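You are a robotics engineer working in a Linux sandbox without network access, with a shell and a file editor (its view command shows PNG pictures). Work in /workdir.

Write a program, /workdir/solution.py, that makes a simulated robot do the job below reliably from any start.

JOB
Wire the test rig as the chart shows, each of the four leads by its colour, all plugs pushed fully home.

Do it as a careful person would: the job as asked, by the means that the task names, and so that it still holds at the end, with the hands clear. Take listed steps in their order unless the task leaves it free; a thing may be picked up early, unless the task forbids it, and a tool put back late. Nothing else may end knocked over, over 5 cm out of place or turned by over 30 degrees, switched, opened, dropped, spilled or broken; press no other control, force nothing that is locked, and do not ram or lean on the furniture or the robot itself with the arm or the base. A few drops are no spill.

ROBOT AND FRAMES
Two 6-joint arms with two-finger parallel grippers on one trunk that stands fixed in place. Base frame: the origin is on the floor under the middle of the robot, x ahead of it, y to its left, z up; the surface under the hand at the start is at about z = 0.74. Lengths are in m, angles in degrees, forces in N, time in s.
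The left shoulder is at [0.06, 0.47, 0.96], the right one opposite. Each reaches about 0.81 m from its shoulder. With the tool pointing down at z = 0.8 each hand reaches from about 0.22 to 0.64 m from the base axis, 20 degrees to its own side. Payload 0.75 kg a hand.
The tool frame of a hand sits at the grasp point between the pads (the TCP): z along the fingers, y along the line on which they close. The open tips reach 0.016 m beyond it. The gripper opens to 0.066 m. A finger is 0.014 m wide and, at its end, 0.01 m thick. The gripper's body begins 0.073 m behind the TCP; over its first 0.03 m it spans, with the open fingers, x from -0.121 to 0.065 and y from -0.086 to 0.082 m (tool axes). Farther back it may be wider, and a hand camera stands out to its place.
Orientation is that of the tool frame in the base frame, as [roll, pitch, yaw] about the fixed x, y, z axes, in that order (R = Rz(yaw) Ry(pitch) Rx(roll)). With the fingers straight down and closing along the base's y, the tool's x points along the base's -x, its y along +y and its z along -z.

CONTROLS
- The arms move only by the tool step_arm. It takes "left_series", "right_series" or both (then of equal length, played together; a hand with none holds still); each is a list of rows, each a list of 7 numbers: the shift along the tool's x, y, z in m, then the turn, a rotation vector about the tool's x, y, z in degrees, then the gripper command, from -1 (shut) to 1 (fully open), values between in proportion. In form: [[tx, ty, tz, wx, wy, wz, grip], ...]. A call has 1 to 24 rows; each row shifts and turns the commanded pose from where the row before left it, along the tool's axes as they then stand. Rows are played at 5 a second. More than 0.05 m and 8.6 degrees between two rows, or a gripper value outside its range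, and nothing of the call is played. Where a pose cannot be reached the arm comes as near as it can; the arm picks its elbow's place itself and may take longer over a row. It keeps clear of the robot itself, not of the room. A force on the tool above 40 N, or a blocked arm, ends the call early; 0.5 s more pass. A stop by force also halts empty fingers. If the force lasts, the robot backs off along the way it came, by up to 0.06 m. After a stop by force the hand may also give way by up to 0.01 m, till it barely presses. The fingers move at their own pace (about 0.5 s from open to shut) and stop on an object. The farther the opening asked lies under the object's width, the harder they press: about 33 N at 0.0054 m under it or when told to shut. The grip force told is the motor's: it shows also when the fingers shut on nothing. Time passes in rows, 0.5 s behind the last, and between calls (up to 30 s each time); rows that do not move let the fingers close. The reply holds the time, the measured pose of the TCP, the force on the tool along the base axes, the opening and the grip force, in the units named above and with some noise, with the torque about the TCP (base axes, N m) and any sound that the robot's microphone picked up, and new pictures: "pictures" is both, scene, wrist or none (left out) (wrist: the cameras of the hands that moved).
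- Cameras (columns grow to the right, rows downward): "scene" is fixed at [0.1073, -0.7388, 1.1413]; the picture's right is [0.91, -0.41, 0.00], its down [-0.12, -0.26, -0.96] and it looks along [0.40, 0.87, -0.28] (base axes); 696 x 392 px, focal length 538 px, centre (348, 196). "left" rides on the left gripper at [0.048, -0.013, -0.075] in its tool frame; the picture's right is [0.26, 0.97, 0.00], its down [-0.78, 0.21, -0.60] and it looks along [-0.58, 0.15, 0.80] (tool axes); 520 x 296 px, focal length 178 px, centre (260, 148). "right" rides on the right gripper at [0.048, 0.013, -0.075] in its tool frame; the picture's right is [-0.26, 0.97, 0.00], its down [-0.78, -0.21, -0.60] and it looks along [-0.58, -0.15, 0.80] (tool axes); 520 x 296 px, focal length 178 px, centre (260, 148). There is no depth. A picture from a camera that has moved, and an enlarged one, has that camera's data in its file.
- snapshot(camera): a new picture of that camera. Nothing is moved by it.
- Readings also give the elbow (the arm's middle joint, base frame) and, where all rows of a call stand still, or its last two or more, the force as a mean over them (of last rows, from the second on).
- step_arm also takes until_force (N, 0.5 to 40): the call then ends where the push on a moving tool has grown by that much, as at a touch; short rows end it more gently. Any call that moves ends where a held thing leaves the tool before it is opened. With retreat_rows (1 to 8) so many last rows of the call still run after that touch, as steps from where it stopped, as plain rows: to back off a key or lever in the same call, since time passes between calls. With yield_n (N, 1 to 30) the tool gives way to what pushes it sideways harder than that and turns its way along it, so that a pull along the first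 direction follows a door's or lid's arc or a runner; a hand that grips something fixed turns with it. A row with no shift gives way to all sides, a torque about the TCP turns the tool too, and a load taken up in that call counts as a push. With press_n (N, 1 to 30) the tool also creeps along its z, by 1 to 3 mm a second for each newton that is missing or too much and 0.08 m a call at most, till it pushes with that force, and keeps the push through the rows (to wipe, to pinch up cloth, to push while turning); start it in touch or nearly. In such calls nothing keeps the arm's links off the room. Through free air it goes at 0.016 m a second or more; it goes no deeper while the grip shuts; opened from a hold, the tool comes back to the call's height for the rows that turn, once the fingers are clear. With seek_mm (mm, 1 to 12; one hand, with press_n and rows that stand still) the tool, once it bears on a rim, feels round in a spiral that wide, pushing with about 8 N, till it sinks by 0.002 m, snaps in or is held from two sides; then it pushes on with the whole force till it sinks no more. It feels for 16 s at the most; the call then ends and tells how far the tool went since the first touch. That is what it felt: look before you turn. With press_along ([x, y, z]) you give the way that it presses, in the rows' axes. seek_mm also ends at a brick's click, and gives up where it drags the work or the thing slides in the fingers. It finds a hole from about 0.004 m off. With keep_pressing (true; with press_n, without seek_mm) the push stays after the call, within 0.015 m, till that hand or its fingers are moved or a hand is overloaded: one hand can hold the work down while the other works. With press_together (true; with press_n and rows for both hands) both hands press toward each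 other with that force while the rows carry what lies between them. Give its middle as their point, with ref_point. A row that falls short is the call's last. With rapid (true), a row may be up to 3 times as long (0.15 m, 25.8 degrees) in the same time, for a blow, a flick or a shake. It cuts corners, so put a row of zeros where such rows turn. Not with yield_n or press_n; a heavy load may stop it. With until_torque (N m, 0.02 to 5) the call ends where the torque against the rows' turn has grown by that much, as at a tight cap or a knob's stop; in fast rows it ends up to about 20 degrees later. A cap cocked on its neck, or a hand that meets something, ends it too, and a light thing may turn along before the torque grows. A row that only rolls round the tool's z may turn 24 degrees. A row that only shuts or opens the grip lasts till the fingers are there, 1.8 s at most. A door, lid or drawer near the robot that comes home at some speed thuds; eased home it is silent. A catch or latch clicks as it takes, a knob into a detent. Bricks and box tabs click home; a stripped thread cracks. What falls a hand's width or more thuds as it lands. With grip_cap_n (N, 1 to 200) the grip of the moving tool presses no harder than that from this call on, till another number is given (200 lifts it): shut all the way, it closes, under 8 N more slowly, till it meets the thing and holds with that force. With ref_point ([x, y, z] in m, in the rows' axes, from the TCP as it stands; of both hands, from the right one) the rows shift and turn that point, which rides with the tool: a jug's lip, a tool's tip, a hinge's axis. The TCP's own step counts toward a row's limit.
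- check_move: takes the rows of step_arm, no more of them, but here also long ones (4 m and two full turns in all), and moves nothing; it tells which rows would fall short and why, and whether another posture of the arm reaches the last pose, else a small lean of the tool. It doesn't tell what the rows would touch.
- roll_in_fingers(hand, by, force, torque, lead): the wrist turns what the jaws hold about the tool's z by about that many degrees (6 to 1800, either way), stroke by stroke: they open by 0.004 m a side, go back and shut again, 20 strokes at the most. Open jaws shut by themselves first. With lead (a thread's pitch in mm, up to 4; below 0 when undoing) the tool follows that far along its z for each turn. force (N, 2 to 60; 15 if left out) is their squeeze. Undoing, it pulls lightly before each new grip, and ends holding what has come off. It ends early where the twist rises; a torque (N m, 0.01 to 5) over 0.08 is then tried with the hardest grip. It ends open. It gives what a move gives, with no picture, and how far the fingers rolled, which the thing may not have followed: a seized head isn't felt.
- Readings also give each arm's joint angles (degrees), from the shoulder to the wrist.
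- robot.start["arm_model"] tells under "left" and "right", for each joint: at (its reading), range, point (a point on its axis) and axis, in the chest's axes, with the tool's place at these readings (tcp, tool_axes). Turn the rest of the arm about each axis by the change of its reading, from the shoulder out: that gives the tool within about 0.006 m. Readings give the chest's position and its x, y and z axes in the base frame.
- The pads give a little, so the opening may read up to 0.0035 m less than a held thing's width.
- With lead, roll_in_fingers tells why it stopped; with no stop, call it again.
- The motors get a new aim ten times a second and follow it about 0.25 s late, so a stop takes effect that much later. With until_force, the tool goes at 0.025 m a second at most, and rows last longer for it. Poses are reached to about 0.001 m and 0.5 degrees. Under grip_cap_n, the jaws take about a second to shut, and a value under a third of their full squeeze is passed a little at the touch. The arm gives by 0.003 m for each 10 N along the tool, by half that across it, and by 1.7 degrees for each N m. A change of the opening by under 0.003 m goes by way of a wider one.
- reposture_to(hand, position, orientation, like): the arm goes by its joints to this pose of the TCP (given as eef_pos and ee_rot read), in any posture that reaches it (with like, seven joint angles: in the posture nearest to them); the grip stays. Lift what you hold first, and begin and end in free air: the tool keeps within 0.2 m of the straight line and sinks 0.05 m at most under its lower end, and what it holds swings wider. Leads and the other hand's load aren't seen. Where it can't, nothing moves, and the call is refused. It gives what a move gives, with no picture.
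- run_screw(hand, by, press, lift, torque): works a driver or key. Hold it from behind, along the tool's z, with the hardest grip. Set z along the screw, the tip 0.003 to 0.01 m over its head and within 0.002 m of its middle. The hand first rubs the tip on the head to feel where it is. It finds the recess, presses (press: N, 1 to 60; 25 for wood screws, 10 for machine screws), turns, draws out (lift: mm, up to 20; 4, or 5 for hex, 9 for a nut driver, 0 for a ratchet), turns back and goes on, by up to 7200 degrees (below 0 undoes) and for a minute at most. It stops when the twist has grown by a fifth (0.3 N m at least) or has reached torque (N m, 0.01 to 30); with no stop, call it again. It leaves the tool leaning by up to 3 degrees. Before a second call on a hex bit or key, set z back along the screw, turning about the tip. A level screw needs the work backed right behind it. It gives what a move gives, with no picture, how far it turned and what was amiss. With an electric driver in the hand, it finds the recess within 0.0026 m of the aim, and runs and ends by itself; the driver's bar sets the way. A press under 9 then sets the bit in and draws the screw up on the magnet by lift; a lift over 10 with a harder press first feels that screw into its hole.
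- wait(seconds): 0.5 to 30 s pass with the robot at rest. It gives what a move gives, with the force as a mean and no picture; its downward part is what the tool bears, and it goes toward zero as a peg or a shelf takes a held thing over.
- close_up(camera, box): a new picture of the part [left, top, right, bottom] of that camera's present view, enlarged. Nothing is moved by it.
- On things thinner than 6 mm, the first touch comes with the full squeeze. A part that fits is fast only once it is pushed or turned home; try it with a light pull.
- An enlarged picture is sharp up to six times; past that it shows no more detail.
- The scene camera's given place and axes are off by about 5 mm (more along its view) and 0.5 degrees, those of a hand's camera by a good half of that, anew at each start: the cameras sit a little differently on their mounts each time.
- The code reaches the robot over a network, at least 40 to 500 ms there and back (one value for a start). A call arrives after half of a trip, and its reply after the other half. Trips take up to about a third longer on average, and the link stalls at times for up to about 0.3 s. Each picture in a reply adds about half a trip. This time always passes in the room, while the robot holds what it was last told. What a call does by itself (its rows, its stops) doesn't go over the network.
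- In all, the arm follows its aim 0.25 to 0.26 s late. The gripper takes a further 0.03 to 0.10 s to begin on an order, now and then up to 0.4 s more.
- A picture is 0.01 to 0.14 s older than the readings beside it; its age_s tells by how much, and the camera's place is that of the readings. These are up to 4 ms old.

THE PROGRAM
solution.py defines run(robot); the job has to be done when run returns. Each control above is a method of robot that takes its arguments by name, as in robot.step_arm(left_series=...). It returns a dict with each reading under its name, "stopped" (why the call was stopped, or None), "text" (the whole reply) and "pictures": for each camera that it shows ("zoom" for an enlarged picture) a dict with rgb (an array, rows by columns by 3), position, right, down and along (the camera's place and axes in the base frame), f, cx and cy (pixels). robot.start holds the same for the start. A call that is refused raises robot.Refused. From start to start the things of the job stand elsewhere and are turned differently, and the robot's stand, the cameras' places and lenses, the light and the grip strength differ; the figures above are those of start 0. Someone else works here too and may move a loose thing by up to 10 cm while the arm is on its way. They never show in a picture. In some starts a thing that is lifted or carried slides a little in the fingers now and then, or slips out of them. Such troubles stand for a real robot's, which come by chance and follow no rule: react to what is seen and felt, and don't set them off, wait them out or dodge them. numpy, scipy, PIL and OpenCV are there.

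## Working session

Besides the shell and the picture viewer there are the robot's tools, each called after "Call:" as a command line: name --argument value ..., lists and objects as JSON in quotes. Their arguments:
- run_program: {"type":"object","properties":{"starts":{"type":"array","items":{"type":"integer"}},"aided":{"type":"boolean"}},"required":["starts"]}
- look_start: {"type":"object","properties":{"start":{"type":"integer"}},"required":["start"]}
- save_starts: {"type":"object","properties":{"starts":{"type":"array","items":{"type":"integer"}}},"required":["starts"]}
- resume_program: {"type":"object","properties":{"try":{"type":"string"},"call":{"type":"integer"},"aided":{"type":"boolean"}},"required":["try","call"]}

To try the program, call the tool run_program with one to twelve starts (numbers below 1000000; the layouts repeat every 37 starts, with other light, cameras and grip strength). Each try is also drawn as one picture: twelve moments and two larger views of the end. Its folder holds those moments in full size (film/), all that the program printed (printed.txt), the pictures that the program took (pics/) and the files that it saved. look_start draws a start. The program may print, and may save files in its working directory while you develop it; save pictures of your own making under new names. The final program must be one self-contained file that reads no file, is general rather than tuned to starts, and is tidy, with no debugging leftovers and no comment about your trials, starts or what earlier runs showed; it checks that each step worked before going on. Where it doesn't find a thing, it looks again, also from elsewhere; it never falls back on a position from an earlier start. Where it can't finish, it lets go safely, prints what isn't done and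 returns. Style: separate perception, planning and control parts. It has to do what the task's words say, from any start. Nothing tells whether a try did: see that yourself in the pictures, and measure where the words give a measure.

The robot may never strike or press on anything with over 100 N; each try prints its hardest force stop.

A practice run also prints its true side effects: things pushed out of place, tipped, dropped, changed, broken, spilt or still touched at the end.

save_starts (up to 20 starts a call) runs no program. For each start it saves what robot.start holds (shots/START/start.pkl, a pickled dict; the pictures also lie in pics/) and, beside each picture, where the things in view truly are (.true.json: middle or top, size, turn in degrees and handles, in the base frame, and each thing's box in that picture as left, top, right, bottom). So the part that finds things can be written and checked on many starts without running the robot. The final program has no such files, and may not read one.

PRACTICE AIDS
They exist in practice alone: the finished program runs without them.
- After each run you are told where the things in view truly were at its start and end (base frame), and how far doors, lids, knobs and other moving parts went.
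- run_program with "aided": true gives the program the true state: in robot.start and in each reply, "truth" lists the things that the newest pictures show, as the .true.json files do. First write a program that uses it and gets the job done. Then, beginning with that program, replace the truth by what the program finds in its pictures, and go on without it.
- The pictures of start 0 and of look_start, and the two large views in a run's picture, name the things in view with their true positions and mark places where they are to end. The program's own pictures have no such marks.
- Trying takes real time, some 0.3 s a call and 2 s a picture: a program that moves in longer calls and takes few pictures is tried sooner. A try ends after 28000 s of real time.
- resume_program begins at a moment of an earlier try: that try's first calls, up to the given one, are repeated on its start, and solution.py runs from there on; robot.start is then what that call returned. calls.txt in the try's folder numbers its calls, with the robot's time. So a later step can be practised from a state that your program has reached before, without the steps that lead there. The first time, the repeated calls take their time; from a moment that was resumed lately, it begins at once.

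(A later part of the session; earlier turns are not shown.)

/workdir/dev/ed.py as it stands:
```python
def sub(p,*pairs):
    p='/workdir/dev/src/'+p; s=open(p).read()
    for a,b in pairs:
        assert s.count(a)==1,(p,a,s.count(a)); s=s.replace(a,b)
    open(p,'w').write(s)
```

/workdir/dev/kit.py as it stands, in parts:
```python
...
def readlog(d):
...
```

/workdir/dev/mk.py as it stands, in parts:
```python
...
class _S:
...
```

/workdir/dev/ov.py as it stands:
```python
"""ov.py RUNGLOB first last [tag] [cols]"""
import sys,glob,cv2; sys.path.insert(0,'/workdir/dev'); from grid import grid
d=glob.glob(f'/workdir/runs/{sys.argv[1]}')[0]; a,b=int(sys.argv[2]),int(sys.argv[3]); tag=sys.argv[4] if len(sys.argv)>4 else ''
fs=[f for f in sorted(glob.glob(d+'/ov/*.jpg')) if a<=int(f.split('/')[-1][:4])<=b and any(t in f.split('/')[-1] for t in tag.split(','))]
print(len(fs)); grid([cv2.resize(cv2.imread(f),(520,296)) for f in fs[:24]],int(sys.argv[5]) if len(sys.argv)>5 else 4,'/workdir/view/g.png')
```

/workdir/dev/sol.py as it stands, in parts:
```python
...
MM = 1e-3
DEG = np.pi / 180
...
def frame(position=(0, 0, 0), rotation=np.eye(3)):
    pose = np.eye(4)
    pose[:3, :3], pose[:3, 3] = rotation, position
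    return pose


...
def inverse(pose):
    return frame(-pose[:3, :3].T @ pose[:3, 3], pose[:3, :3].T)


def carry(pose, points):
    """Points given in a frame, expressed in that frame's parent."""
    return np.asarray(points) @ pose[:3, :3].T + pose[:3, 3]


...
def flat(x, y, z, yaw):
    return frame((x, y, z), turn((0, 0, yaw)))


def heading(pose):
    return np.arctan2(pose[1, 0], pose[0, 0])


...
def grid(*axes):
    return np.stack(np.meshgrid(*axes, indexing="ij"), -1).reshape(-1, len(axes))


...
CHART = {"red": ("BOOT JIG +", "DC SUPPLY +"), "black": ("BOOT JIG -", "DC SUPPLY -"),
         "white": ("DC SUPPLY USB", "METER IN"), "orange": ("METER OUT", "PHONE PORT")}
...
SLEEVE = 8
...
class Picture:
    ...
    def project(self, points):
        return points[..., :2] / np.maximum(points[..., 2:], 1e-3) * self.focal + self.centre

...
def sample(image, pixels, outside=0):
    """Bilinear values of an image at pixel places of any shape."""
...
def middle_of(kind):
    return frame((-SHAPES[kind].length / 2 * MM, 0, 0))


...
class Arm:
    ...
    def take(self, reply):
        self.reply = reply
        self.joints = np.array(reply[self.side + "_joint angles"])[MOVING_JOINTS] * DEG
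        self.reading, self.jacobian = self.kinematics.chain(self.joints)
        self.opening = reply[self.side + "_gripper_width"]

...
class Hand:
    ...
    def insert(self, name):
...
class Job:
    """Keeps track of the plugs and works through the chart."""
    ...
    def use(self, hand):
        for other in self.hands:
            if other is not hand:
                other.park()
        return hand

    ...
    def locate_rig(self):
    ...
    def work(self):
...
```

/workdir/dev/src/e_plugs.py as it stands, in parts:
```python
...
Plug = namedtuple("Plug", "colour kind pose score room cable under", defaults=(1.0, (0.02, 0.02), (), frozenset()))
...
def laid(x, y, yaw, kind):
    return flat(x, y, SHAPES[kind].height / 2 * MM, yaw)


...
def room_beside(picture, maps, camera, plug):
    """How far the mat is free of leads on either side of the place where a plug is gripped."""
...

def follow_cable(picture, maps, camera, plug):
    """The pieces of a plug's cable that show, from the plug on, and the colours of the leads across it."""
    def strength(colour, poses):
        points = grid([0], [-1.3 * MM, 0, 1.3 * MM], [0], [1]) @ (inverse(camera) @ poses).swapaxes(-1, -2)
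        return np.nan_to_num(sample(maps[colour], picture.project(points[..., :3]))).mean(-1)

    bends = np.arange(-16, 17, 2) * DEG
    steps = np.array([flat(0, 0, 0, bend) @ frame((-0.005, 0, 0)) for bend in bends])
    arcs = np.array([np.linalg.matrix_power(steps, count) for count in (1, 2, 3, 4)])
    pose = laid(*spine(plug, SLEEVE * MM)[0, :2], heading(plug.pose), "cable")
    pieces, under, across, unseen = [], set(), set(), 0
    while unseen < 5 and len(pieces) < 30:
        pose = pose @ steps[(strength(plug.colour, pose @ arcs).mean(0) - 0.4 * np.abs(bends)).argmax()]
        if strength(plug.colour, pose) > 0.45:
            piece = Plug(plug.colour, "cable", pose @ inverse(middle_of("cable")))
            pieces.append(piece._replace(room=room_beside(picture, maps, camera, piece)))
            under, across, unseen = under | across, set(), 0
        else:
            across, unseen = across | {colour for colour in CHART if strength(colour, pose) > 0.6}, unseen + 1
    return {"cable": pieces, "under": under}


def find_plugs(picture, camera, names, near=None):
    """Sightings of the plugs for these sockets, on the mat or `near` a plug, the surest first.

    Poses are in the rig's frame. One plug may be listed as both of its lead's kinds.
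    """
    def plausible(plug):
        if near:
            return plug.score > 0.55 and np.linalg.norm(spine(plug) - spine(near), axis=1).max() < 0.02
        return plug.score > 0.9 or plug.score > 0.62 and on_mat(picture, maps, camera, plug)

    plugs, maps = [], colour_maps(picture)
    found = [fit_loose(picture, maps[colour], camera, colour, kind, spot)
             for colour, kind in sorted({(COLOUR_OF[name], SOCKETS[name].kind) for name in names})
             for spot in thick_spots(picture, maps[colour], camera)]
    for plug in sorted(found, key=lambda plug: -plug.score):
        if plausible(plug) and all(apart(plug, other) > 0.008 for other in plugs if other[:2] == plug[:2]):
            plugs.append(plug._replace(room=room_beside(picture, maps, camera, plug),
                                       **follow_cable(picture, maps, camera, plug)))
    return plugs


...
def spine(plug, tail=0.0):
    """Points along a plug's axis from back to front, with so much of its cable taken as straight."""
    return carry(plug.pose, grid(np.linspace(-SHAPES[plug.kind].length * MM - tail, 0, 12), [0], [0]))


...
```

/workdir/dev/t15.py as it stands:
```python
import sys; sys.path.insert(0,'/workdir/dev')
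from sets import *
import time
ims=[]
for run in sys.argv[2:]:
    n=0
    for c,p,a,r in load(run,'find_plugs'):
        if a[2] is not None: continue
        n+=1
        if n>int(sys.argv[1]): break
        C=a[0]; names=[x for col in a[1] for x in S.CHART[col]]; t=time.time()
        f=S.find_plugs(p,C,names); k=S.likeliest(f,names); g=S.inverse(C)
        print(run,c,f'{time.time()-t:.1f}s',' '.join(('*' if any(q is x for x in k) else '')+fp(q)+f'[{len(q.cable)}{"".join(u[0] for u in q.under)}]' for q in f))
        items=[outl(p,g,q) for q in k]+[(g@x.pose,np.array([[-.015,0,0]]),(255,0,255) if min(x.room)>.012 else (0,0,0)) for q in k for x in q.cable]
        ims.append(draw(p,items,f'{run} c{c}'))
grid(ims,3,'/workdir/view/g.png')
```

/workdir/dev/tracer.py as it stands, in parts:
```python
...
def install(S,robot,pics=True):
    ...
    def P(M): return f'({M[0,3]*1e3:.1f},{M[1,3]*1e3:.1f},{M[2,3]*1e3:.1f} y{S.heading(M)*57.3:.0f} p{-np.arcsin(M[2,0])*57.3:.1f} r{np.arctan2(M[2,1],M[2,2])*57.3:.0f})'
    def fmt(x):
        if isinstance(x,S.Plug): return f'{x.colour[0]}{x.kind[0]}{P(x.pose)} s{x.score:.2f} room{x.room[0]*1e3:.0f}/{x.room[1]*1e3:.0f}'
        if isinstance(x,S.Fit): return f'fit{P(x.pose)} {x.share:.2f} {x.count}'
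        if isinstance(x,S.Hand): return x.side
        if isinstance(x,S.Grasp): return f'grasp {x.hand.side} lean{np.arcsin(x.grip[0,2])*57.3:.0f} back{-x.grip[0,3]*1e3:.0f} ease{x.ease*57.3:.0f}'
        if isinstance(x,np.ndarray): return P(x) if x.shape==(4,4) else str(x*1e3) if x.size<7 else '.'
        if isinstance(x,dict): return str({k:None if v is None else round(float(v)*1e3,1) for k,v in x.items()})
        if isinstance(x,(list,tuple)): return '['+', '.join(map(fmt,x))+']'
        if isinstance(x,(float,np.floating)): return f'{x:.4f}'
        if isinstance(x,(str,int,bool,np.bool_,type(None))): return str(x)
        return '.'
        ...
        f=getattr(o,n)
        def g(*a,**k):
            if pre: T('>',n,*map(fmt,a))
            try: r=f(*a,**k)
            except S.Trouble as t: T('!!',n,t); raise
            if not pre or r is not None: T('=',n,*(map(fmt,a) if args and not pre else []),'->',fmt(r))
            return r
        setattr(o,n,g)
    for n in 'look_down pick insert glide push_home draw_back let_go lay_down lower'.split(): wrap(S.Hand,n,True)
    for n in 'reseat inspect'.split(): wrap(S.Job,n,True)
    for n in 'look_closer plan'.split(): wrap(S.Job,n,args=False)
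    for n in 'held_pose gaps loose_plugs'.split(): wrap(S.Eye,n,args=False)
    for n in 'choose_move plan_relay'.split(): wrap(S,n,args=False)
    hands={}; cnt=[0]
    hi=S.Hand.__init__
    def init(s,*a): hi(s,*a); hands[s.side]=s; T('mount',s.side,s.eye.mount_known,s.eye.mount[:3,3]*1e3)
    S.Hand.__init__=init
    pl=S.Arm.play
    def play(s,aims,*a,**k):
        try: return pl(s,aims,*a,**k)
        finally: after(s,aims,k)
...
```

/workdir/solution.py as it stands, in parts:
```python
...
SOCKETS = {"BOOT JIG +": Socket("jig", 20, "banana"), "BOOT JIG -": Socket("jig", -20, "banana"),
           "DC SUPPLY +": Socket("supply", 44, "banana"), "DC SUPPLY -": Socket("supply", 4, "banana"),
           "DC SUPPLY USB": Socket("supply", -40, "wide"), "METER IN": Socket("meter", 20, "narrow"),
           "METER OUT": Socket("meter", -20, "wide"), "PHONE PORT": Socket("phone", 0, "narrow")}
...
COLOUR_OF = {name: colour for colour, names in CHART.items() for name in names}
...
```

View /workdir/view/g.png

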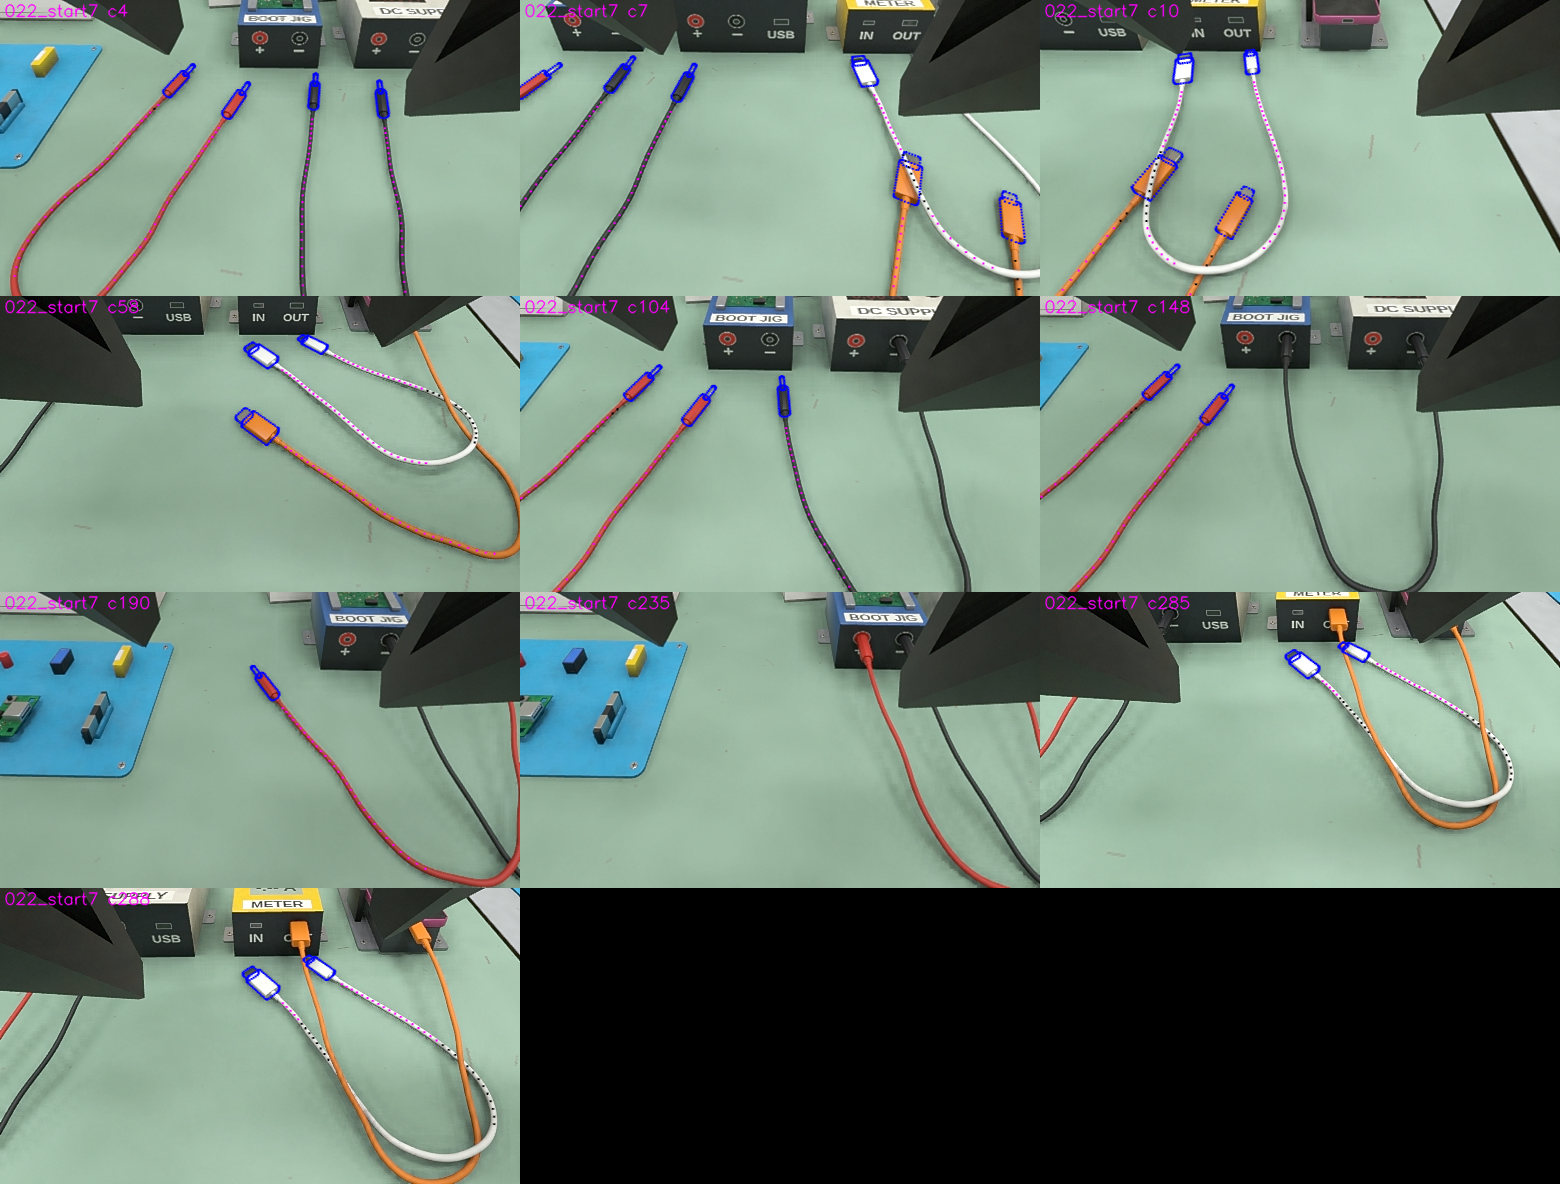

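```bash
cd /workdir; cat > /tmp/e4.py <<'E'
import sys; sys.path.insert(0,'/workdir/dev')
from ed import sub
s=open('/workdir/dev/src/e_plugs.py').read()
a=s.index('def follow_cable'); b=s.index('def find_plugs')
s=s[:a]+'''def follow_cable(picture, maps, camera, plug):
    """The pieces of a plug's cable that show, from the plug on."""
    def strength(poses):
        points = grid([0], [-1.3 * MM, 0, 1.3 * MM], [0], [1]) @ (inverse(camera) @ poses).swapaxes(-1, -2)
        return np.nan_to_num(sample(maps[plug.colour], picture.project(points[..., :3]))).mean(-1)

    bends = np.arange(-16, 17, 2) * DEG
    steps = np.array([flat(0, 0, 0, bend) @ frame((-0.005, 0, 0)) for bend in bends])
    arcs = np.array([np.linalg.matrix_power(steps, count) for count in (1, 2, 3, 4)])
    pose, pieces, unseen = laid(*spine(plug, SLEEVE * MM)[0, :2], heading(plug.pose), "cable"), [], 0
    while unseen < 5 and len(pieces) < 30:
        pose = pose @ steps[(strength(pose @ arcs).mean(0) - 0.4 * np.abs(bends)).argmax()]
        unseen = 0 if strength(pose) > 0.45 else unseen + 1
        if not unseen:
            piece = Plug(plug.colour, "cable", pose @ inverse(middle_of("cable")))
            pieces.append(piece._replace(room=room_beside(picture, maps, camera, piece)))
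    return pieces


def leads_across(picture, maps, camera, plug):
    """The colours of the other leads that lie over a plug or its cable."""
    course = np.array([plug.pose[:3, 3]] + [spine(part)[6] for part in [plug, *plug.cable]])
    pixels = picture.project(carry(inverse(camera), np.linspace(course[:-1], course[1:], 16)))
    hidden = sample(maps[plug.colour], pixels, np.nan) < 0.3
    return {colour for colour in CHART if (hidden & (sample(maps[colour], pixels) > 0.6)).sum() > 2}


'''+s[b:]
open('/workdir/dev/src/e_plugs.py','w').write(s)
sub('e_plugs.py',('''            plugs.append(plug._replace(room=room_beside(picture, maps, camera, plug),
                                       **follow_cable(picture, maps, camera, plug)))
''','''            plug = plug._replace(room=room_beside(picture, maps, camera, plug),
                                 cable=follow_cable(picture, maps, camera, plug))
            plugs.append(plug._replace(under=leads_across(picture, maps, camera, plug)))
'''))
E
python /tmp/e4.py; python dev/t15.py 12 022_start7 022_start17 022_start9 022_start32 022_start12| grep '[0-9][a-z]\+\]'; cat dev/t11.py
```

```text
022_start7 7 1.0s *on(-152.4,-197.9,-23)s1.00[3w] *bb(-28.9,111.2,-10)s1.00[19] *bb(-38.3,47.6,-10)s0.99[26] *ww(-19.3,-118.8,9)s0.90[30] *ow(-127.0,-136.8,-23)s0.87[9w] wn(-16.4,-117.3,11)s0.81[30] *rb(-38.6,182.6,-24)s0.66[0]
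022_start7 10 1.7s *on(-152.3,-192.8,-23)s1.00[4w] *ww(-20.2,-114.7,12)s0.98[30] *ow(-127.2,-133.0,-24)s0.85[10w] *wn(-9.2,-178.6,12)s0.75[30] on(-127.9,-135.9,-29)s0.62[11w]
022_start7 58 1.7s *ow(-115.7,-118.6,50)s1.00[30] wn(-26.0,-122.4,43)s0.90[30] *ww(-29.4,-122.0,45)s0.81[30] *wn(-11.8,-176.4,50)s0.69[30o]
022_start7 285 0.7s wn(-26.1,-123.3,40)s0.88[14] *ww(-29.3,-123.7,41)s0.82[14] *wn(-12.8,-176.4,51)s0.70[30o]
022_start7 288 0.7s *ww(-29.5,-123.7,41)s0.84[13] wn(-26.9,-122.9,40)s0.76[14] *wn(-10.5,-179.3,41)s0.76[30o]
022_start17 53 0.6s *bb(-58.8,96.7,17)s1.00[30] *bb(-41.1,35.5,22)s1.00[30] *rb(-134.0,-5.3,-23)s1.00[30b]
022_start17 99 0.9s *bb(-39.9,35.4,28)s1.00[24w] *rb(-129.7,-1.6,-57)s1.00[14b] *wn(-62.8,-100.2,20)s0.88[13] ww(-64.7,-97.8,24)s0.80[12] wn(-38.5,-157.1,22)s0.62[3]
022_start17 121 2.1s *ow(-31.5,-264.2,16)s0.99[23] *wn(-34.8,-146.1,27)s0.99[25] *ww(-64.0,-96.7,24)s0.99[17] *on(-13.6,-324.6,17)s0.98[13] *bb(-38.2,37.0,29)s0.92[21w] *rb(-129.6,0.7,-58)s0.69[0] wn(-62.0,-98.3,20)s0.63[17] ow(-12.1,-319.9,23)s0.63[13] ww(-35.0,-142.2,33)s0.62[25]
022_start17 171 1.4s *bb(-39.9,35.6,29)s1.00[21w] *wn(-28.4,-150.8,-12)s0.99[26] *rb(-129.9,0.0,-58)s0.74[0]
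022_start17 228 1.0s *ow(-31.3,-264.2,17)s0.99[21] *on(-13.1,-324.9,17)s0.98[10] *rb(-129.4,0.3,-58)s0.76[0] ow(-12.1,-320.0,23)s0.64[10] *bb(-53.0,28.4,28)s0.62[18w]
022_start17 355 0.5s *rb(-109.5,41.2,-40)s1.00[24b] *bb(-35.7,22.1,-14)s1.00[30w]
022_start17 402 0.2s *rb(-61.4,62.4,-28)s0.98[20b]
022_start12 59 1.8s *bb(-124.5,-54.0,-40)s1.00[17] *ow(-150.6,-117.9,57)s1.00[30w] *wn(-56.5,-177.4,-21)s0.98[30] *ww(-31.0,-117.0,-20)s0.98[30] wn(-27.7,-116.1,-17)s0.63[30]
022_start12 194 1.1s *bb(-127.3,-56.3,-54)s1.00[28] *ow(-151.6,-117.9,58)s1.00[11w] *ww(-32.6,-117.7,-21)s0.99[30]
022_start12 235 0.7s *ow(-151.4,-118.3,58)s1.00[11w] *ww(-32.7,-118.0,-22)s0.99[30]
import build; build.build()
from lay import *
from collections import Counter
import time
class H: pass
import kit,cv2; ST=pickle.load(open('/workdir/runs/018_start2/log.pkl','rb'))[2]
for p in ST['pictures'].values(): p['rgb']=cv2.imdecode(np.frombuffer(p['png'],np.uint8),1)
for s in range(37):
    rig,P=layout(s); st=ST
    class R: start=st
    hands=[]
    for side in S.HANDS:
        h=H(); h.side=side; h.parked=False; h.arm=S.Arm(R,side); h.arm.calibration.rig=rig; hands.append(h)
    wanted=list(S.SOCKETS); plugged=[]; cleared=[]; out=[]; t=time.time(); fails=Counter()
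    for _ in range(14):
        m=S.choose_move(P,wanted,plugged,fails,cleared)
        if not m: break
        p,n,aside=m; P=[q for q in P if q is not p]; cleared+=[n]*aside
        g=None if aside else S.plan_connection(hands,p,n,plugged); nm=n.split(' ',1)[1].replace(' ','').replace('SUPPLY','S')
        if g: wanted.remove(n); plugged.append(n); out.append(f"{nm}:{g.hand.side[0]}{np.arcsin(g.grip[0,2])*57.3:.0f}{'*' if g.grip[0,3]<-.02 else ''}"); continue
        r=S.plan_relay(hands,hands,p,n,P,plugged)
        if r: P.append(p._replace(pose=r[1])); out.append(f"[{nm} {'aside' if aside else 'relay'} {r[1][0,3]*1e3:.0f},{r[1][1,3]*1e3:.0f}]")
        else: out.append(f'!!{nm}')
    print(s,*out,f'{time.time()-t:.1f}s')
```

```bash
cd /workdir; cat dev/mk.py; grep -n 'c28[0-6] ' runs/022_start7/trace.txt | cut -c1-200; sed -i "s/'look_down pick insert glide push_home draw_back let_go lay_down lower'/'look_from pick insert glide push_home draw_back let_go lay_down lower drag'/; s/'choose_move plan_relay'/'choose_move plan_relay plan_drag'/" dev/tracer.py
python - <<'E'
p='/workdir/dev/tracer.py'; s=open(p).read()
s=s.replace("room{x.room[0]*1e3:.0f}/{x.room[1]*1e3:.0f}'","room{x.room[0]*1e3:.0f}/{x.room[1]*1e3:.0f}'+''.join(' under-'+u for u in x.under)")
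s=s.replace("ease{x.ease*57.3:.0f}'","ease{x.ease*57.3:.0f}'+('' if x.place is None else f' {fmt(x.handle)} to {P(x.place)}')")
s+='''
def resumed(S,robot,run,plugged):
    old=kit.readlog(f'/workdir/runs/{run}')[0][2]; now=robot.start
    robot=kit.Log(robot); robot.start=old; install(S,robot); job=S.Job(robot); job.locate_rig(); job.locate_rig=lambda:None
    for h in job.hands: h.arm.take(now); h.arm.aim=h.arm.reading
    job.plugged=list(plugged); job.work(); job.use(None); print('home',job.home)
'''
open(p,'w').write(s)
E
```

```text
"""build solution.py: the program itself, plus (unless 'final') a tracing wrapper"""
import sys; sys.path.insert(0,'/workdir/dev'); import build; build.build()
s=open('/workdir/dev/sol.py').read()
if 'final' not in sys.argv:
    s+='''

import sys as _sys; _sys.path.insert(0,'/workdir/dev')
import tracer as _t
class _S:
    def __getattr__(s,n): return _G[n] if n in _G else object.__getattribute__(s,n)
    def __setattr__(s,n,v): _G[n]=v
_G=run.__globals__; _run=run
def run(robot):
    robot=_t.kit.Log(robot); _t.install(_S(),robot); _run(robot)
'''
open('/workdir/solution.py','w').write(s)
415:c280    r 3 tip(10.1,-165.3,39.7 y0 p2.4 r-0) lead [0. 0. 0.] F [-4.4 -5.3  2.1] o15.0 q-29/61 {'stopped': 'stopped in row 3 (right hand): the force on the tool changed by as much as was asked; th
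416:c280 = push_home -> True
417:c280 > let_go right
418:c281    r 1 tip(9.8,-166.0,39.6 y0 p2.5 r-0) lead [0.3 0.6 0.1] F [-4.4 -5.8  0.8] o24.9 q-29/61  
419:c282    r 5 tcp(-27.8,-165.3,103.7 y1 p-28.0 r-0) lead [-0.9  1.1 15.2] F [ 6.9  7.5 -1.3] o24.9 q-27/65  
420:c282 > look_down right -0.1233 -0.1277 0.2000
421:c283    r 8 tcp(-224.8,-127.1,200.3 y15 p-19.8 r-5) lead [-0.1  1.2 16. ] F [-0.1  0.4 -2.2] o65.9 q-22/80  
422:c284    r 1 tcp(-224.8,-127.1,200.8 y15 p-19.8 r-5) lead [-1.   1.5 15.1] F [-0.1 -0.4 -3.3] o65.9 q-22/81  
423:c284    loc 0.80 278 [-0.3 -0.3  1.1  0.2 -0.3 -0.1]
424:c284 = look_down -> True
425:c285 = loose_plugs -> [wn(-26.1,-123.3,3.4 y40 p0.0 r-0) s0.88 room20/20, wn(-9.1,-180.9,3.3 y40 p-0.0 r0) s0.70 room7/20]
426:c285 = choose_move -> [wn(-26.1,-123.3,3.4 y40 p0.0 r-0) s0.88 room20/20, METER IN, False]
427:c285 = plan_relay -> None
428:c285 !! plan no hand reaches the plug
429:c285 > look_down right -0.0900 -0.1303 0.2000
430:c286    r 1 tcp(-191.4,-132.2,200.8 y15 p-19.4 r-5) lead [ 2.1  1.7 -6.5] F [-3.3 -7.4 -1.7] o65.9 q-20/81  
```

```bash
cd /workdir; python dev/mk.py; cat >> solution.py <<'E'
def run(robot):
    _t.resumed(_S(),robot,'022_start7',[n for n in SOCKETS if COLOUR_OF[n]!='white'])
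E
sed -n 280,288p runs/022_start7/calls.txt | cut -c1-150
```

```text
280 307.4 s step_arm
281 308.8 s step_arm
282 310.4 s step_arm
283 312.6 s step_arm
284 313.3 s step_arm
285 313.5 s close_up
286 344.3 s step_arm
287 345.1 s step_arm
288 345.2 s close_up
```

Call:
resume_program --try "022_start7" --call 284

```text
start 7: the program ran to its end; ended at 626 s after 242 calls; force stops 0; side effects: none; picture: runs/023_start7/film.png
truly, at the start (base frame, m): red test lead middle [0.367, 0.419, 0.743]; red banana plug middle [0.48, 0.403, 0.745], turned -114.0 degrees; red banana plug middle [0.454, 0.345, 0.745], turned -114.0 degrees; black test lead middle [0.352, 0.256, 0.743]; black banana plug middle [0.466, 0.271, 0.745], turned -99.0 degrees; black banana plug middle [0.456, 0.208, 0.745], turned -99.0 degrees; white test lead middle [0.375, -0.012, 0.745]; white wide plug middle [0.471, 0.041, 0.744], turned -78.0 degrees; white narrow plug middle [0.484, -0.021, 0.743], turned -78.0 degrees; orange test lead middle [0.254, 0.042, 0.742]; orange wide plug middle [0.365, 0.03, 0.744], turned -113.0 degrees; orange narrow plug middle [0.34, -0.029, 0.743], turned -113.0 degrees; small mid-frame middle [0.421, -0.336, 0.754], turned -90.0 degrees
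truly, at the end (base frame, m): red test lead middle [0.389, 0.264, 0.762]; red banana plug middle [0.494, 0.325, 0.78], turned -90.0 degrees; red banana plug middle [0.494, 0.204, 0.78], turned -90.0 degrees; black test lead middle [0.389, 0.224, 0.761]; black banana plug middle [0.494, 0.285, 0.78], turned -90.0 degrees; black banana plug middle [0.494, 0.164, 0.78], turned -90.0 degrees; white test lead middle [0.4, 0.055, 0.761]; white wide plug middle [0.493, 0.12, 0.78], turned -90.0 degrees; white narrow plug middle [0.492, 0.034, 0.779], turned -90.0 degrees; orange test lead middle [0.409, -0.018, 0.764]; orange wide plug middle [0.493, -0.006, 0.78], turned -90.0 degrees; orange narrow plug middle [0.492, -0.115, 0.78], turned -90.0 degrees; pocketed screen frame middle [0.421, -0.428, 0.754], turned -90.0 degrees; small mid-frame middle [0.421, -0.336, 0.754], turned -90.0 degrees; black contact bar middle [0.435, 0.54, 0.751], turned -90.0 degrees; yellow torch module middle [0.5, 0.54, 0.751], turned -90.0 degrees
home ['BOOT JIG +', 'BOOT JIG -', 'DC SUPPLY +', 'DC SUPPLY -', 'DC SUPPLY USB', 'METER IN', 'METER OUT', 'PHONE PORT']
```

```bash
cd /workdir; cat > dev/tr.sh <<'E'
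grep -v '^c[0-9]*    [lr] ' /workdir/runs/$1/trace.txt | grep -v '   loc\|fit_held\|held_pose\|> glide\|> lower\|> let_go\|look_from\|fit_seated\|> push_home' | cut -c1-${2:-260}
E
sh dev/tr.sh 023_start7; python dev/ov.py '023_start7' 1 300 find 3
```

```text
c0 mount left True [ 45.9 -12.3 -75.3]
c0 mount right True [ 46.5  12.  -73.8]
c4 = loose_plugs -> []
c7 = loose_plugs -> [wn(-26.8,-125.1,3.3 y42 p0.1 r-0) s0.82 room20/20, ww(-29.3,-123.6,3.8 y44 p0.2 r1) s0.77 room20/20]
c10 = loose_plugs -> [ww(-27.9,-122.1,4.0 y40 p-0.0 r0) s0.96 room20/17 under-orange, wn(-9.0,-177.7,3.3 y42 p0.0 r-0) s0.84 room20/20 under-orange, wn(-24.3,-120.7,3.4 y39 p0.0 r-0) s0.65 room2/20 under-orange]
c10 = choose_move -> [ww(-27.9,-122.1,4.0 y40 p-0.0 r0) s0.96 room20/17 under-orange, DC SUPPLY USB, False]
c10 = plan_relay -> None
c10 = plan_drag -> grasp right lean35 back19 ease-2 wc(-50.4,-140.6,2.2 y40 p-0.0 r0) s1.00 room20/7 to (-99.1,-82.1,2.2 y0 p-0.0 r0)
c10 = plan -> grasp right lean35 back19 ease-2 wc(-50.4,-140.6,2.2 y40 p-0.0 r0) s1.00 room20/7 to (-99.1,-82.1,2.2 y0 p-0.0 r0)
c13 > pick right wc(-50.4,-140.6,2.2 y40 p-0.0 r0) s1.00 room20/7 (-19.0,0.0,14.9 y180 p35.0 r180)
c28 > drag right (-99.1,-82.1,2.2 y0 p-0.0 r0)
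c38 = loose_plugs -> [ww(-78.7,-56.8,4.0 y42 p0.0 r0) s0.91 room20/20, wn(-9.9,-177.8,3.2 y40 p-0.0 r0) s0.72 room5/20 under-orange, wn(-80.1,-54.6,3.3 y48 p0.0 r-0) s0.68 room20/2]
c38 = choose_move -> [ww(-78.7,-56.8,4.0 y42 p0.0 r0) s0.91 room20/20, DC SUPPLY USB, False]
c38 = plan -> grasp left lean25 back19 ease11
c42 = loose_plugs -> [ww(-80.4,-55.2,4.4 y45 p-0.2 r0) s0.95 room20/20, wn(-80.0,-51.2,3.3 y49 p0.1 r0) s0.55 room20/3]
c42 = look_closer -> ww(-80.4,-55.2,4.4 y45 p-0.2 r0) s0.95 room20/20
c42 = plan -> grasp left lean25 back19 ease12
c42 > pick left ww(-80.4,-55.2,4.4 y45 p-0.2 r0) s0.95 room20/20 (-19.0,0.0,13.4 y180 p25.0 r180)
c50 > insert left DC SUPPLY USB
c73 = push_home -> True
c79 = loose_plugs -> [wn(-9.8,-177.3,3.4 y38 p-0.0 r0) s0.69 room16/20 under-orange]
c79 = choose_move -> [wn(-9.8,-177.3,3.4 y38 p-0.0 r0) s0.69 room16/20 under-orange, METER IN, False]
c79 = plan_relay -> None
c79 = plan_drag -> grasp right lean25 back19 ease9 wc(-39.2,-200.2,2.2 y36 p-0.0 r0) s1.00 room20/20 to (-107.3,-127.5,2.2 y-2 p-0.0 r0)
c79 = plan -> grasp right lean25 back19 ease9 wc(-39.2,-200.2,2.2 y36 p-0.0 r0) s1.00 room20/20 to (-107.3,-127.5,2.2 y-2 p-0.0 r0)
c82 > pick right wc(-39.2,-200.2,2.2 y36 p-0.0 r0) s1.00 room20/20 (-19.0,0.0,15.3 y180 p25.0 r180)
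c94 > drag right (-107.3,-127.5,2.2 y-2 p-0.0 r0)
c103 = loose_plugs -> [wn(-46.7,-113.6,3.3 y18 p0.0 r0) s0.96 room20/20 under-orange]
c103 = choose_move -> [wn(-46.7,-113.6,3.3 y18 p0.0 r0) s0.96 room20/20 under-orange, METER IN, False]
c103 = plan -> grasp left lean25 back19 ease11
c107 = loose_plugs -> [wn(-49.7,-114.2,3.4 y18 p0.2 r-0) s1.00 room20/20]
c107 = look_closer -> wn(-49.7,-114.2,3.4 y18 p0.2 r-0) s1.00 room20/20
c107 = plan -> grasp left lean25 back19 ease12
c107 > pick left wn(-49.7,-114.2,3.4 y18 p0.2 r-0) s1.00 room20/20 (-19.0,0.0,14.1 y180 p25.0 r180)
c117 > insert left METER IN
c148 = push_home -> True
c150 > inspect .
c153 = gaps -> {'BOOT JIG +': 0.4, 'BOOT JIG -': 0.3}
c156 = gaps -> {'DC SUPPLY +': 0.4, 'DC SUPPLY -': 0.2, 'DC SUPPLY USB': -0.1}
c159 = gaps -> {'METER IN': 1.5, 'METER OUT': 1.3}
c163 = gaps -> {'PHONE PORT': 0.0}
c163 > reseat . METER IN 0.0015
c166 > pick left wn(-1.5,-126.0,40.0 y0 p-0.0 r0) s1.00 room20/20 (-19.0,0.0,14.1 y180 p25.0 r180)
c178 = push_home -> True
c180 > reseat . METER OUT 0.0013
c183 > pick right ow(-1.3,-166.0,40.0 y0 p-0.0 r0) s1.00 room20/20 (-19.0,0.0,13.1 y180 p35.0 r180)
c197 = push_home -> False
c199 > inspect .
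c203 = gaps -> {'BOOT JIG +': 0.5, 'BOOT JIG -': 0.4}
c206 = gaps -> {'DC SUPPLY +': 0.4, 'DC SUPPLY -': 0.1, 'DC SUPPLY USB': -0.1}
c209 = gaps -> {'METER IN': 1.4, 'METER OUT': -0.2}
c213 = gaps -> {'PHONE PORT': 0.1}
c213 > reseat . METER IN 0.0014
c216 > pick left wn(-1.4,-126.0,40.0 y0 p-0.0 r0) s1.00 room20/20 (-19.0,0.0,14.1 y180 p25.0 r180)
c226 = push_home -> True
c228 > inspect .
c231 = gaps -> {'BOOT JIG +': 0.3, 'BOOT JIG -': 0.3}
c234 = gaps -> {'DC SUPPLY +': 0.3, 'DC SUPPLY -': 0.1, 'DC SUPPLY USB': -0.1}
c237 = gaps -> {'METER IN': 0.3, 'METER OUT': -0.5}
c241 = gaps -> {'PHONE PORT': 0.1}
8
```

View /workdir/view/g.png

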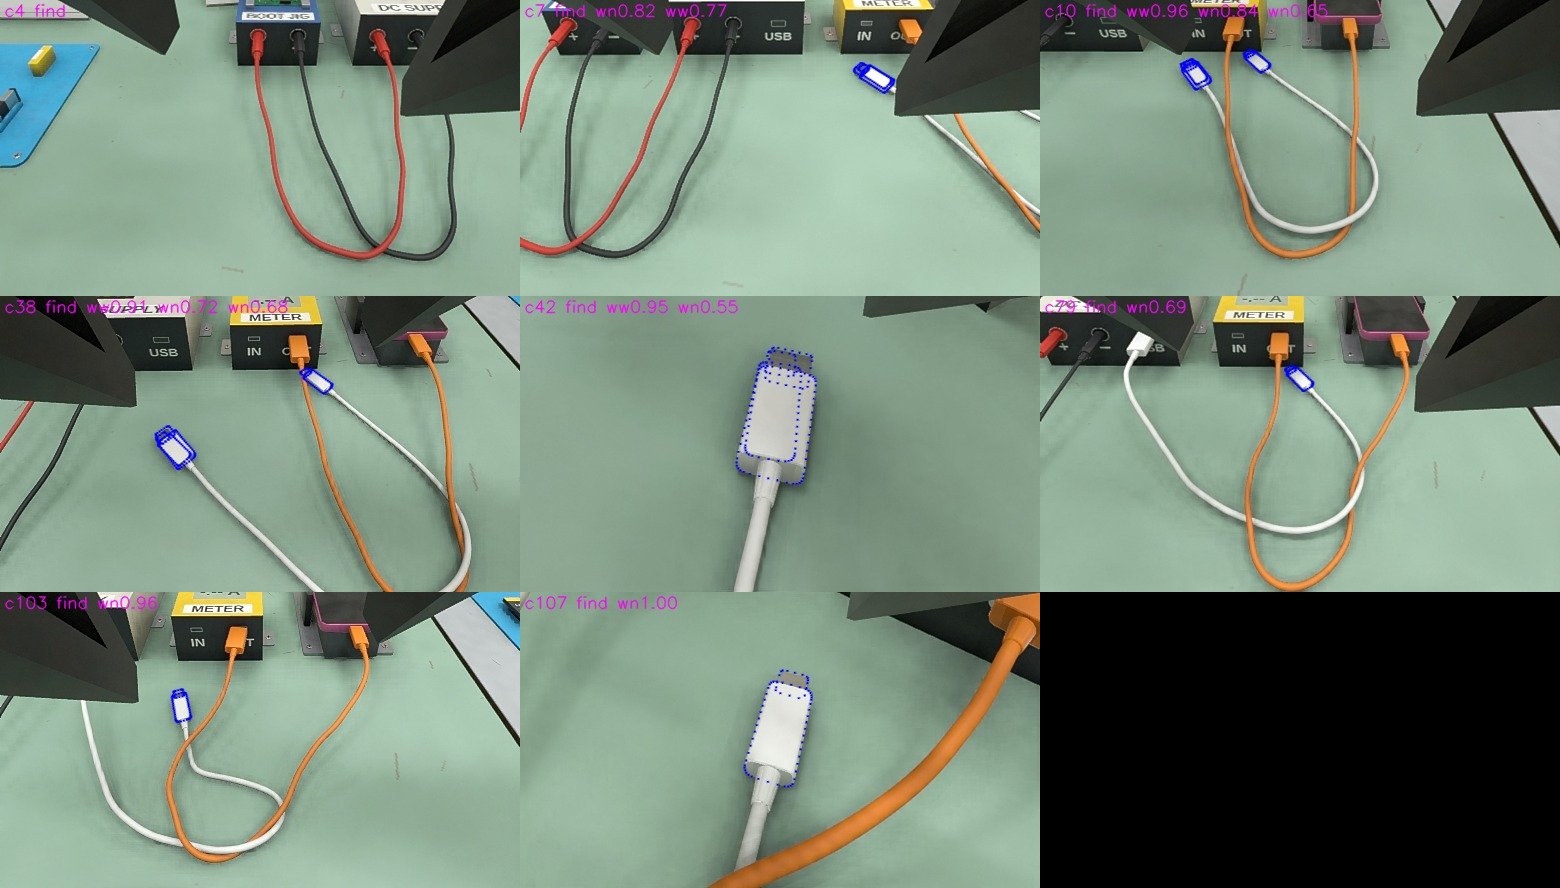

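```bash
cd /workdir; awk '/^c(14[3-9]|15[7-9]|17[2-9]|19[0-8]|20[7-9]|22[1-7]|23[5-7]) /' runs/023_start7/trace.txt | cut -c1-210; python dev/ov.py '023_start7' 150 240 fit_seated 4
```

```text
c143    l 1 tip(2.1,-127.1,37.3 y0 p0.2 r-0) lead [  7.2  10.7 -10.4] F [-11.5   3.8   6.5] o11.2 q-27/57  
c144    l 1 tip(2.5,-127.2,36.9 y-0 p0.2 r0) lead [  8.4  10.9 -10.6] F [-15.5   7.9   6.8] o11.4 q-27/57  
c144 > push_home left METER IN
c145    l 9 tip(4.2,-128.0,35.1 y-1 p1.1 r1) lead [ 6.6 11.8 -9.1] F [-22.5  11.5   5.4] o11.4 q-26/58  P16
c146    l 9 tip(5.6,-128.2,34.6 y-1 p1.9 r1) lead [ 5.2 12.  -8.9] F [-30.1  13.8   4. ] o11.4 q-25/59 {'heard': 'snap'} P19
c147    l 9 tip(6.4,-127.3,34.8 y-1 p2.0 r1) lead [ 4.4 11.  -9.1] F [-25.3   8.4  -0.3] o11.4 q-24/59  P16
c148    l 3 tip(5.7,-126.5,34.9 y-1 p2.2 r1) lead [0. 0. 0.] F [-6.1  6.5 -1.5] o11.4 q-24/59 {'stopped': 'stopped in row 3 (left hand): the force on the tool changed by as much as was asked; the c', 'stopped i
c148 = push_home -> True
c148 > let_go left
c149    l 1 tip(6.1,-127.6,36.0 y-1 p2.2 r1) lead [-0.4  0.9 -1. ] F [-4.5  5.2 -0.2] o21.2 q-24/59  
c157    l 5 tcp(-28.9,-146.7,150.8 y-15 p-19.5 r5) lead [-3.1 -0.4 -6.8] F [-6.2  7.6 -1.3] o65.5 q-16/80  
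c158    l 1 tcp(-29.0,-146.4,148.1 y-15 p-19.2 r5) lead [-2.3 -1.  -4.5] F [-7.1  9.2 -1.2] o65.5 q-16/81  
c158    loc 0.64 363 [-0.9  0.5 -1.2 -0.1 -0.1 -0.1]
c158 = look_from -> True
c159    fit_seated 0.96 104
c159    fit_seated 1.00 138
c159 = gaps -> {'METER IN': 1.5, 'METER OUT': 1.3}
c172    l 1 tcp(-19.8,-125.5,58.1 y0 p-25.0 r-0) lead [-2.6  3.  -8.7] F [-3.2  3.5  0.9] o20.8 q-23/59  
c173    l 1 tcp(-21.1,-125.6,54.9 y-0 p-24.8 r0) lead [-4.1  0.5 -8.1] F [-4.   5.6  1.9] o20.8 q-23/59  
c174    l 1 tcp(-21.3,-125.4,53.8 y-0 p-24.8 r0) lead [-3.4 -0.1 -7.9] F [-3.2  4.5  2.4] o20.8 q-23/59  
c175    l 1 tcp(-21.9,-126.5,53.9 y-0 p-24.8 r0) lead [-2.8  1.  -7.9] F [-2.5  2.5  2.2] o11.0 q-23/59  
c175 > push_home left METER IN
c176    l 9 tip(6.1,-128.2,37.1 y-1 p2.1 r1) lead [-4.6  3.  -6. ] F [-27.6  17.1   3.3] o11.1 q-20/62  P16
c177    l 9 tip(6.4,-127.5,34.8 y-1 p2.3 r1) lead [-4.9  2.  -3.8] F [-12.9  -3.7   7.9] o11.1 q-20/62  P16
c178    l 3 tip(6.1,-126.5,35.3 y-1 p2.3 r1) lead [0. 0. 0.] F [-6.   5.7  0.1] o11.1 q-20/62 {'stopped': 'stopped in row 2 (left hand): the force on the tool changed by as much as was asked; the c', 'stopped i
c178 = push_home -> True
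c178 > let_go left
c179    l 1 tip(6.1,-127.0,35.2 y-1 p2.3 r1) lead [0.1 0.5 0.1] F [-0.9  0.3  0.5] o21.3 q-20/62  
c190    r 1 tcp(-20.7,-164.6,53.8 y0 p-35.2 r0) lead [-3.2 -2.4 -6.5] F [-0.9 -0.4  5.1] o14.8 q-38/55  
c190 > push_home right METER OUT
c191    r 9 tip(9.7,-163.5,38.5 y1 p1.9 r-0) lead [-5.  -3.2 -5.5] F [-30.6 -20.    7.7] o14.8 q-35/57  P16
c192    r 9 tip(10.1,-164.1,38.4 y1 p2.0 r0) lead [-5.4 -2.1 -5.2] F [-15.5   5.9   5.8] o14.8 q-35/55  P19
c193    r 9 tip(9.9,-163.5,38.2 y2 p2.5 r-0) lead [-5.3 -2.6 -5.2] F [-30.  -10.5   4.8] o14.9 q-34/56  P21
c194    r 9 tip(9.4,-163.1,38.2 y2 p2.7 r0) lead [-4.8 -2.9 -5.3] F [-30.   -9.4   3.9] o14.9 q-34/56  P23
c195    r 9 tip(10.2,-163.3,39.0 y2 p2.8 r0) lead [-5.6 -2.8 -6.1] F [-32.4 -13.9   1.6] o14.9 q-33/56  P23
c196    r 9 tip(9.5,-163.2,38.2 y2 p2.5 r0) lead [-4.9 -2.8 -5.2] F [-22.3  -1.4   2.4] o14.9 q-34/55  P16
c197    r 3 tip(9.3,-164.9,38.8 y2 p2.5 r0) lead [0. 0. 0.] F [-4.1 -4.7  2.4] o14.9 q-34/56 {'stopped': 'stopped in row 3 (right hand): the force on the tool changed by as much as was asked; the ', 'stopped in
c197 = push_home -> False
c197 > let_go right
c198    r 1 tip(9.3,-164.9,38.8 y2 p2.5 r0) lead [0. 0. 0.] F [-0.9 -0.2  0.6] o24.8 q-34/56  
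c207    l 5 tcp(-29.9,-147.2,148.4 y-15 p-19.6 r5) lead [-2.1  0.  -4.4] F [-6.4  7.4 -1. ] o65.7 q-16/80  
c208    l 1 tcp(-31.2,-147.7,145.6 y-15 p-19.2 r5) lead [-0.8 -0.1 -3.4] F [-6.9  8.5 -0.4] o65.7 q-16/80  
c208    loc 0.65 367 [ 0.1  0.7 -1.2 -0.1 -0.2 -0.1]
c208 = look_from -> True
c209    fit_seated 0.99 107
c209    fit_seated 0.99 136
c209 = gaps -> {'METER IN': 1.4, 'METER OUT': -0.2}
c221    l 1 tcp(-20.2,-126.5,58.5 y-0 p-25.5 r0) lead [-3.9  2.  -9.7] F [ 1.1 -1.3  1. ] o20.7 q-24/59  
c222    l 1 tcp(-20.8,-126.2,54.7 y-1 p-25.2 r0) lead [-3.6  2.1 -8.1] F [-5.1  6.2  0.8] o20.7 q-23/59  
c223    l 1 tcp(-21.3,-125.1,52.7 y0 p-24.5 r-0) lead [-1.4  3.  -7.2] F [-6.   7.5  0.8] o20.7 q-23/59  
c224    l 1 tcp(-21.2,-125.4,52.8 y0 p-24.5 r-0) lead [-1.6  3.3 -7.3] F [-2.3  2.4  1.6] o11.5 q-23/59  
c224 > push_home left METER IN
c225    l 9 tip(6.1,-127.9,38.3 y-0 p2.3 r1) lead [-2.4  6.3 -6.7] F [-29.1  17.5   3.9] o11.5 q-20/63  P16
c226    l 3 tip(6.3,-126.3,38.6 y-0 p2.4 r1) lead [0. 0. 0.] F [-5.6  8.1 -2. ] o11.5 q-20/63 {'stopped': 'stopped in row 2 (left hand): the force on the tool changed by as much as was asked; the c', 'stopped i
c226 = push_home -> True
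c226 > let_go left
c227    l 1 tip(6.5,-126.6,38.7 y-0 p2.3 r1) lead [-0.2  0.3 -0. ] F [-0.7  1.4  0.2] o21.2 q-20/63  
c235    l 5 tcp(-28.1,-146.4,151.4 y-15 p-19.7 r5) lead [-3.8 -0.7 -7.3] F [-5.4  8.4 -0.5] o65.9 q-16/80  
c236    l 1 tcp(-29.1,-146.1,148.6 y-15 p-19.2 r5) lead [-1.8 -1.2 -4.8] F [-7.2  9.7 -1.1] o65.9 q-16/81  
c236    loc 0.65 367 [-0.4  0.3 -0.7 -0.1 -0.1 -0.1]
c236 = look_from -> True
c237    fit_seated 0.98 106
c237    fit_seated 1.00 138
c237 = gaps -> {'METER IN': 0.3, 'METER OUT': -0.5}
23
```

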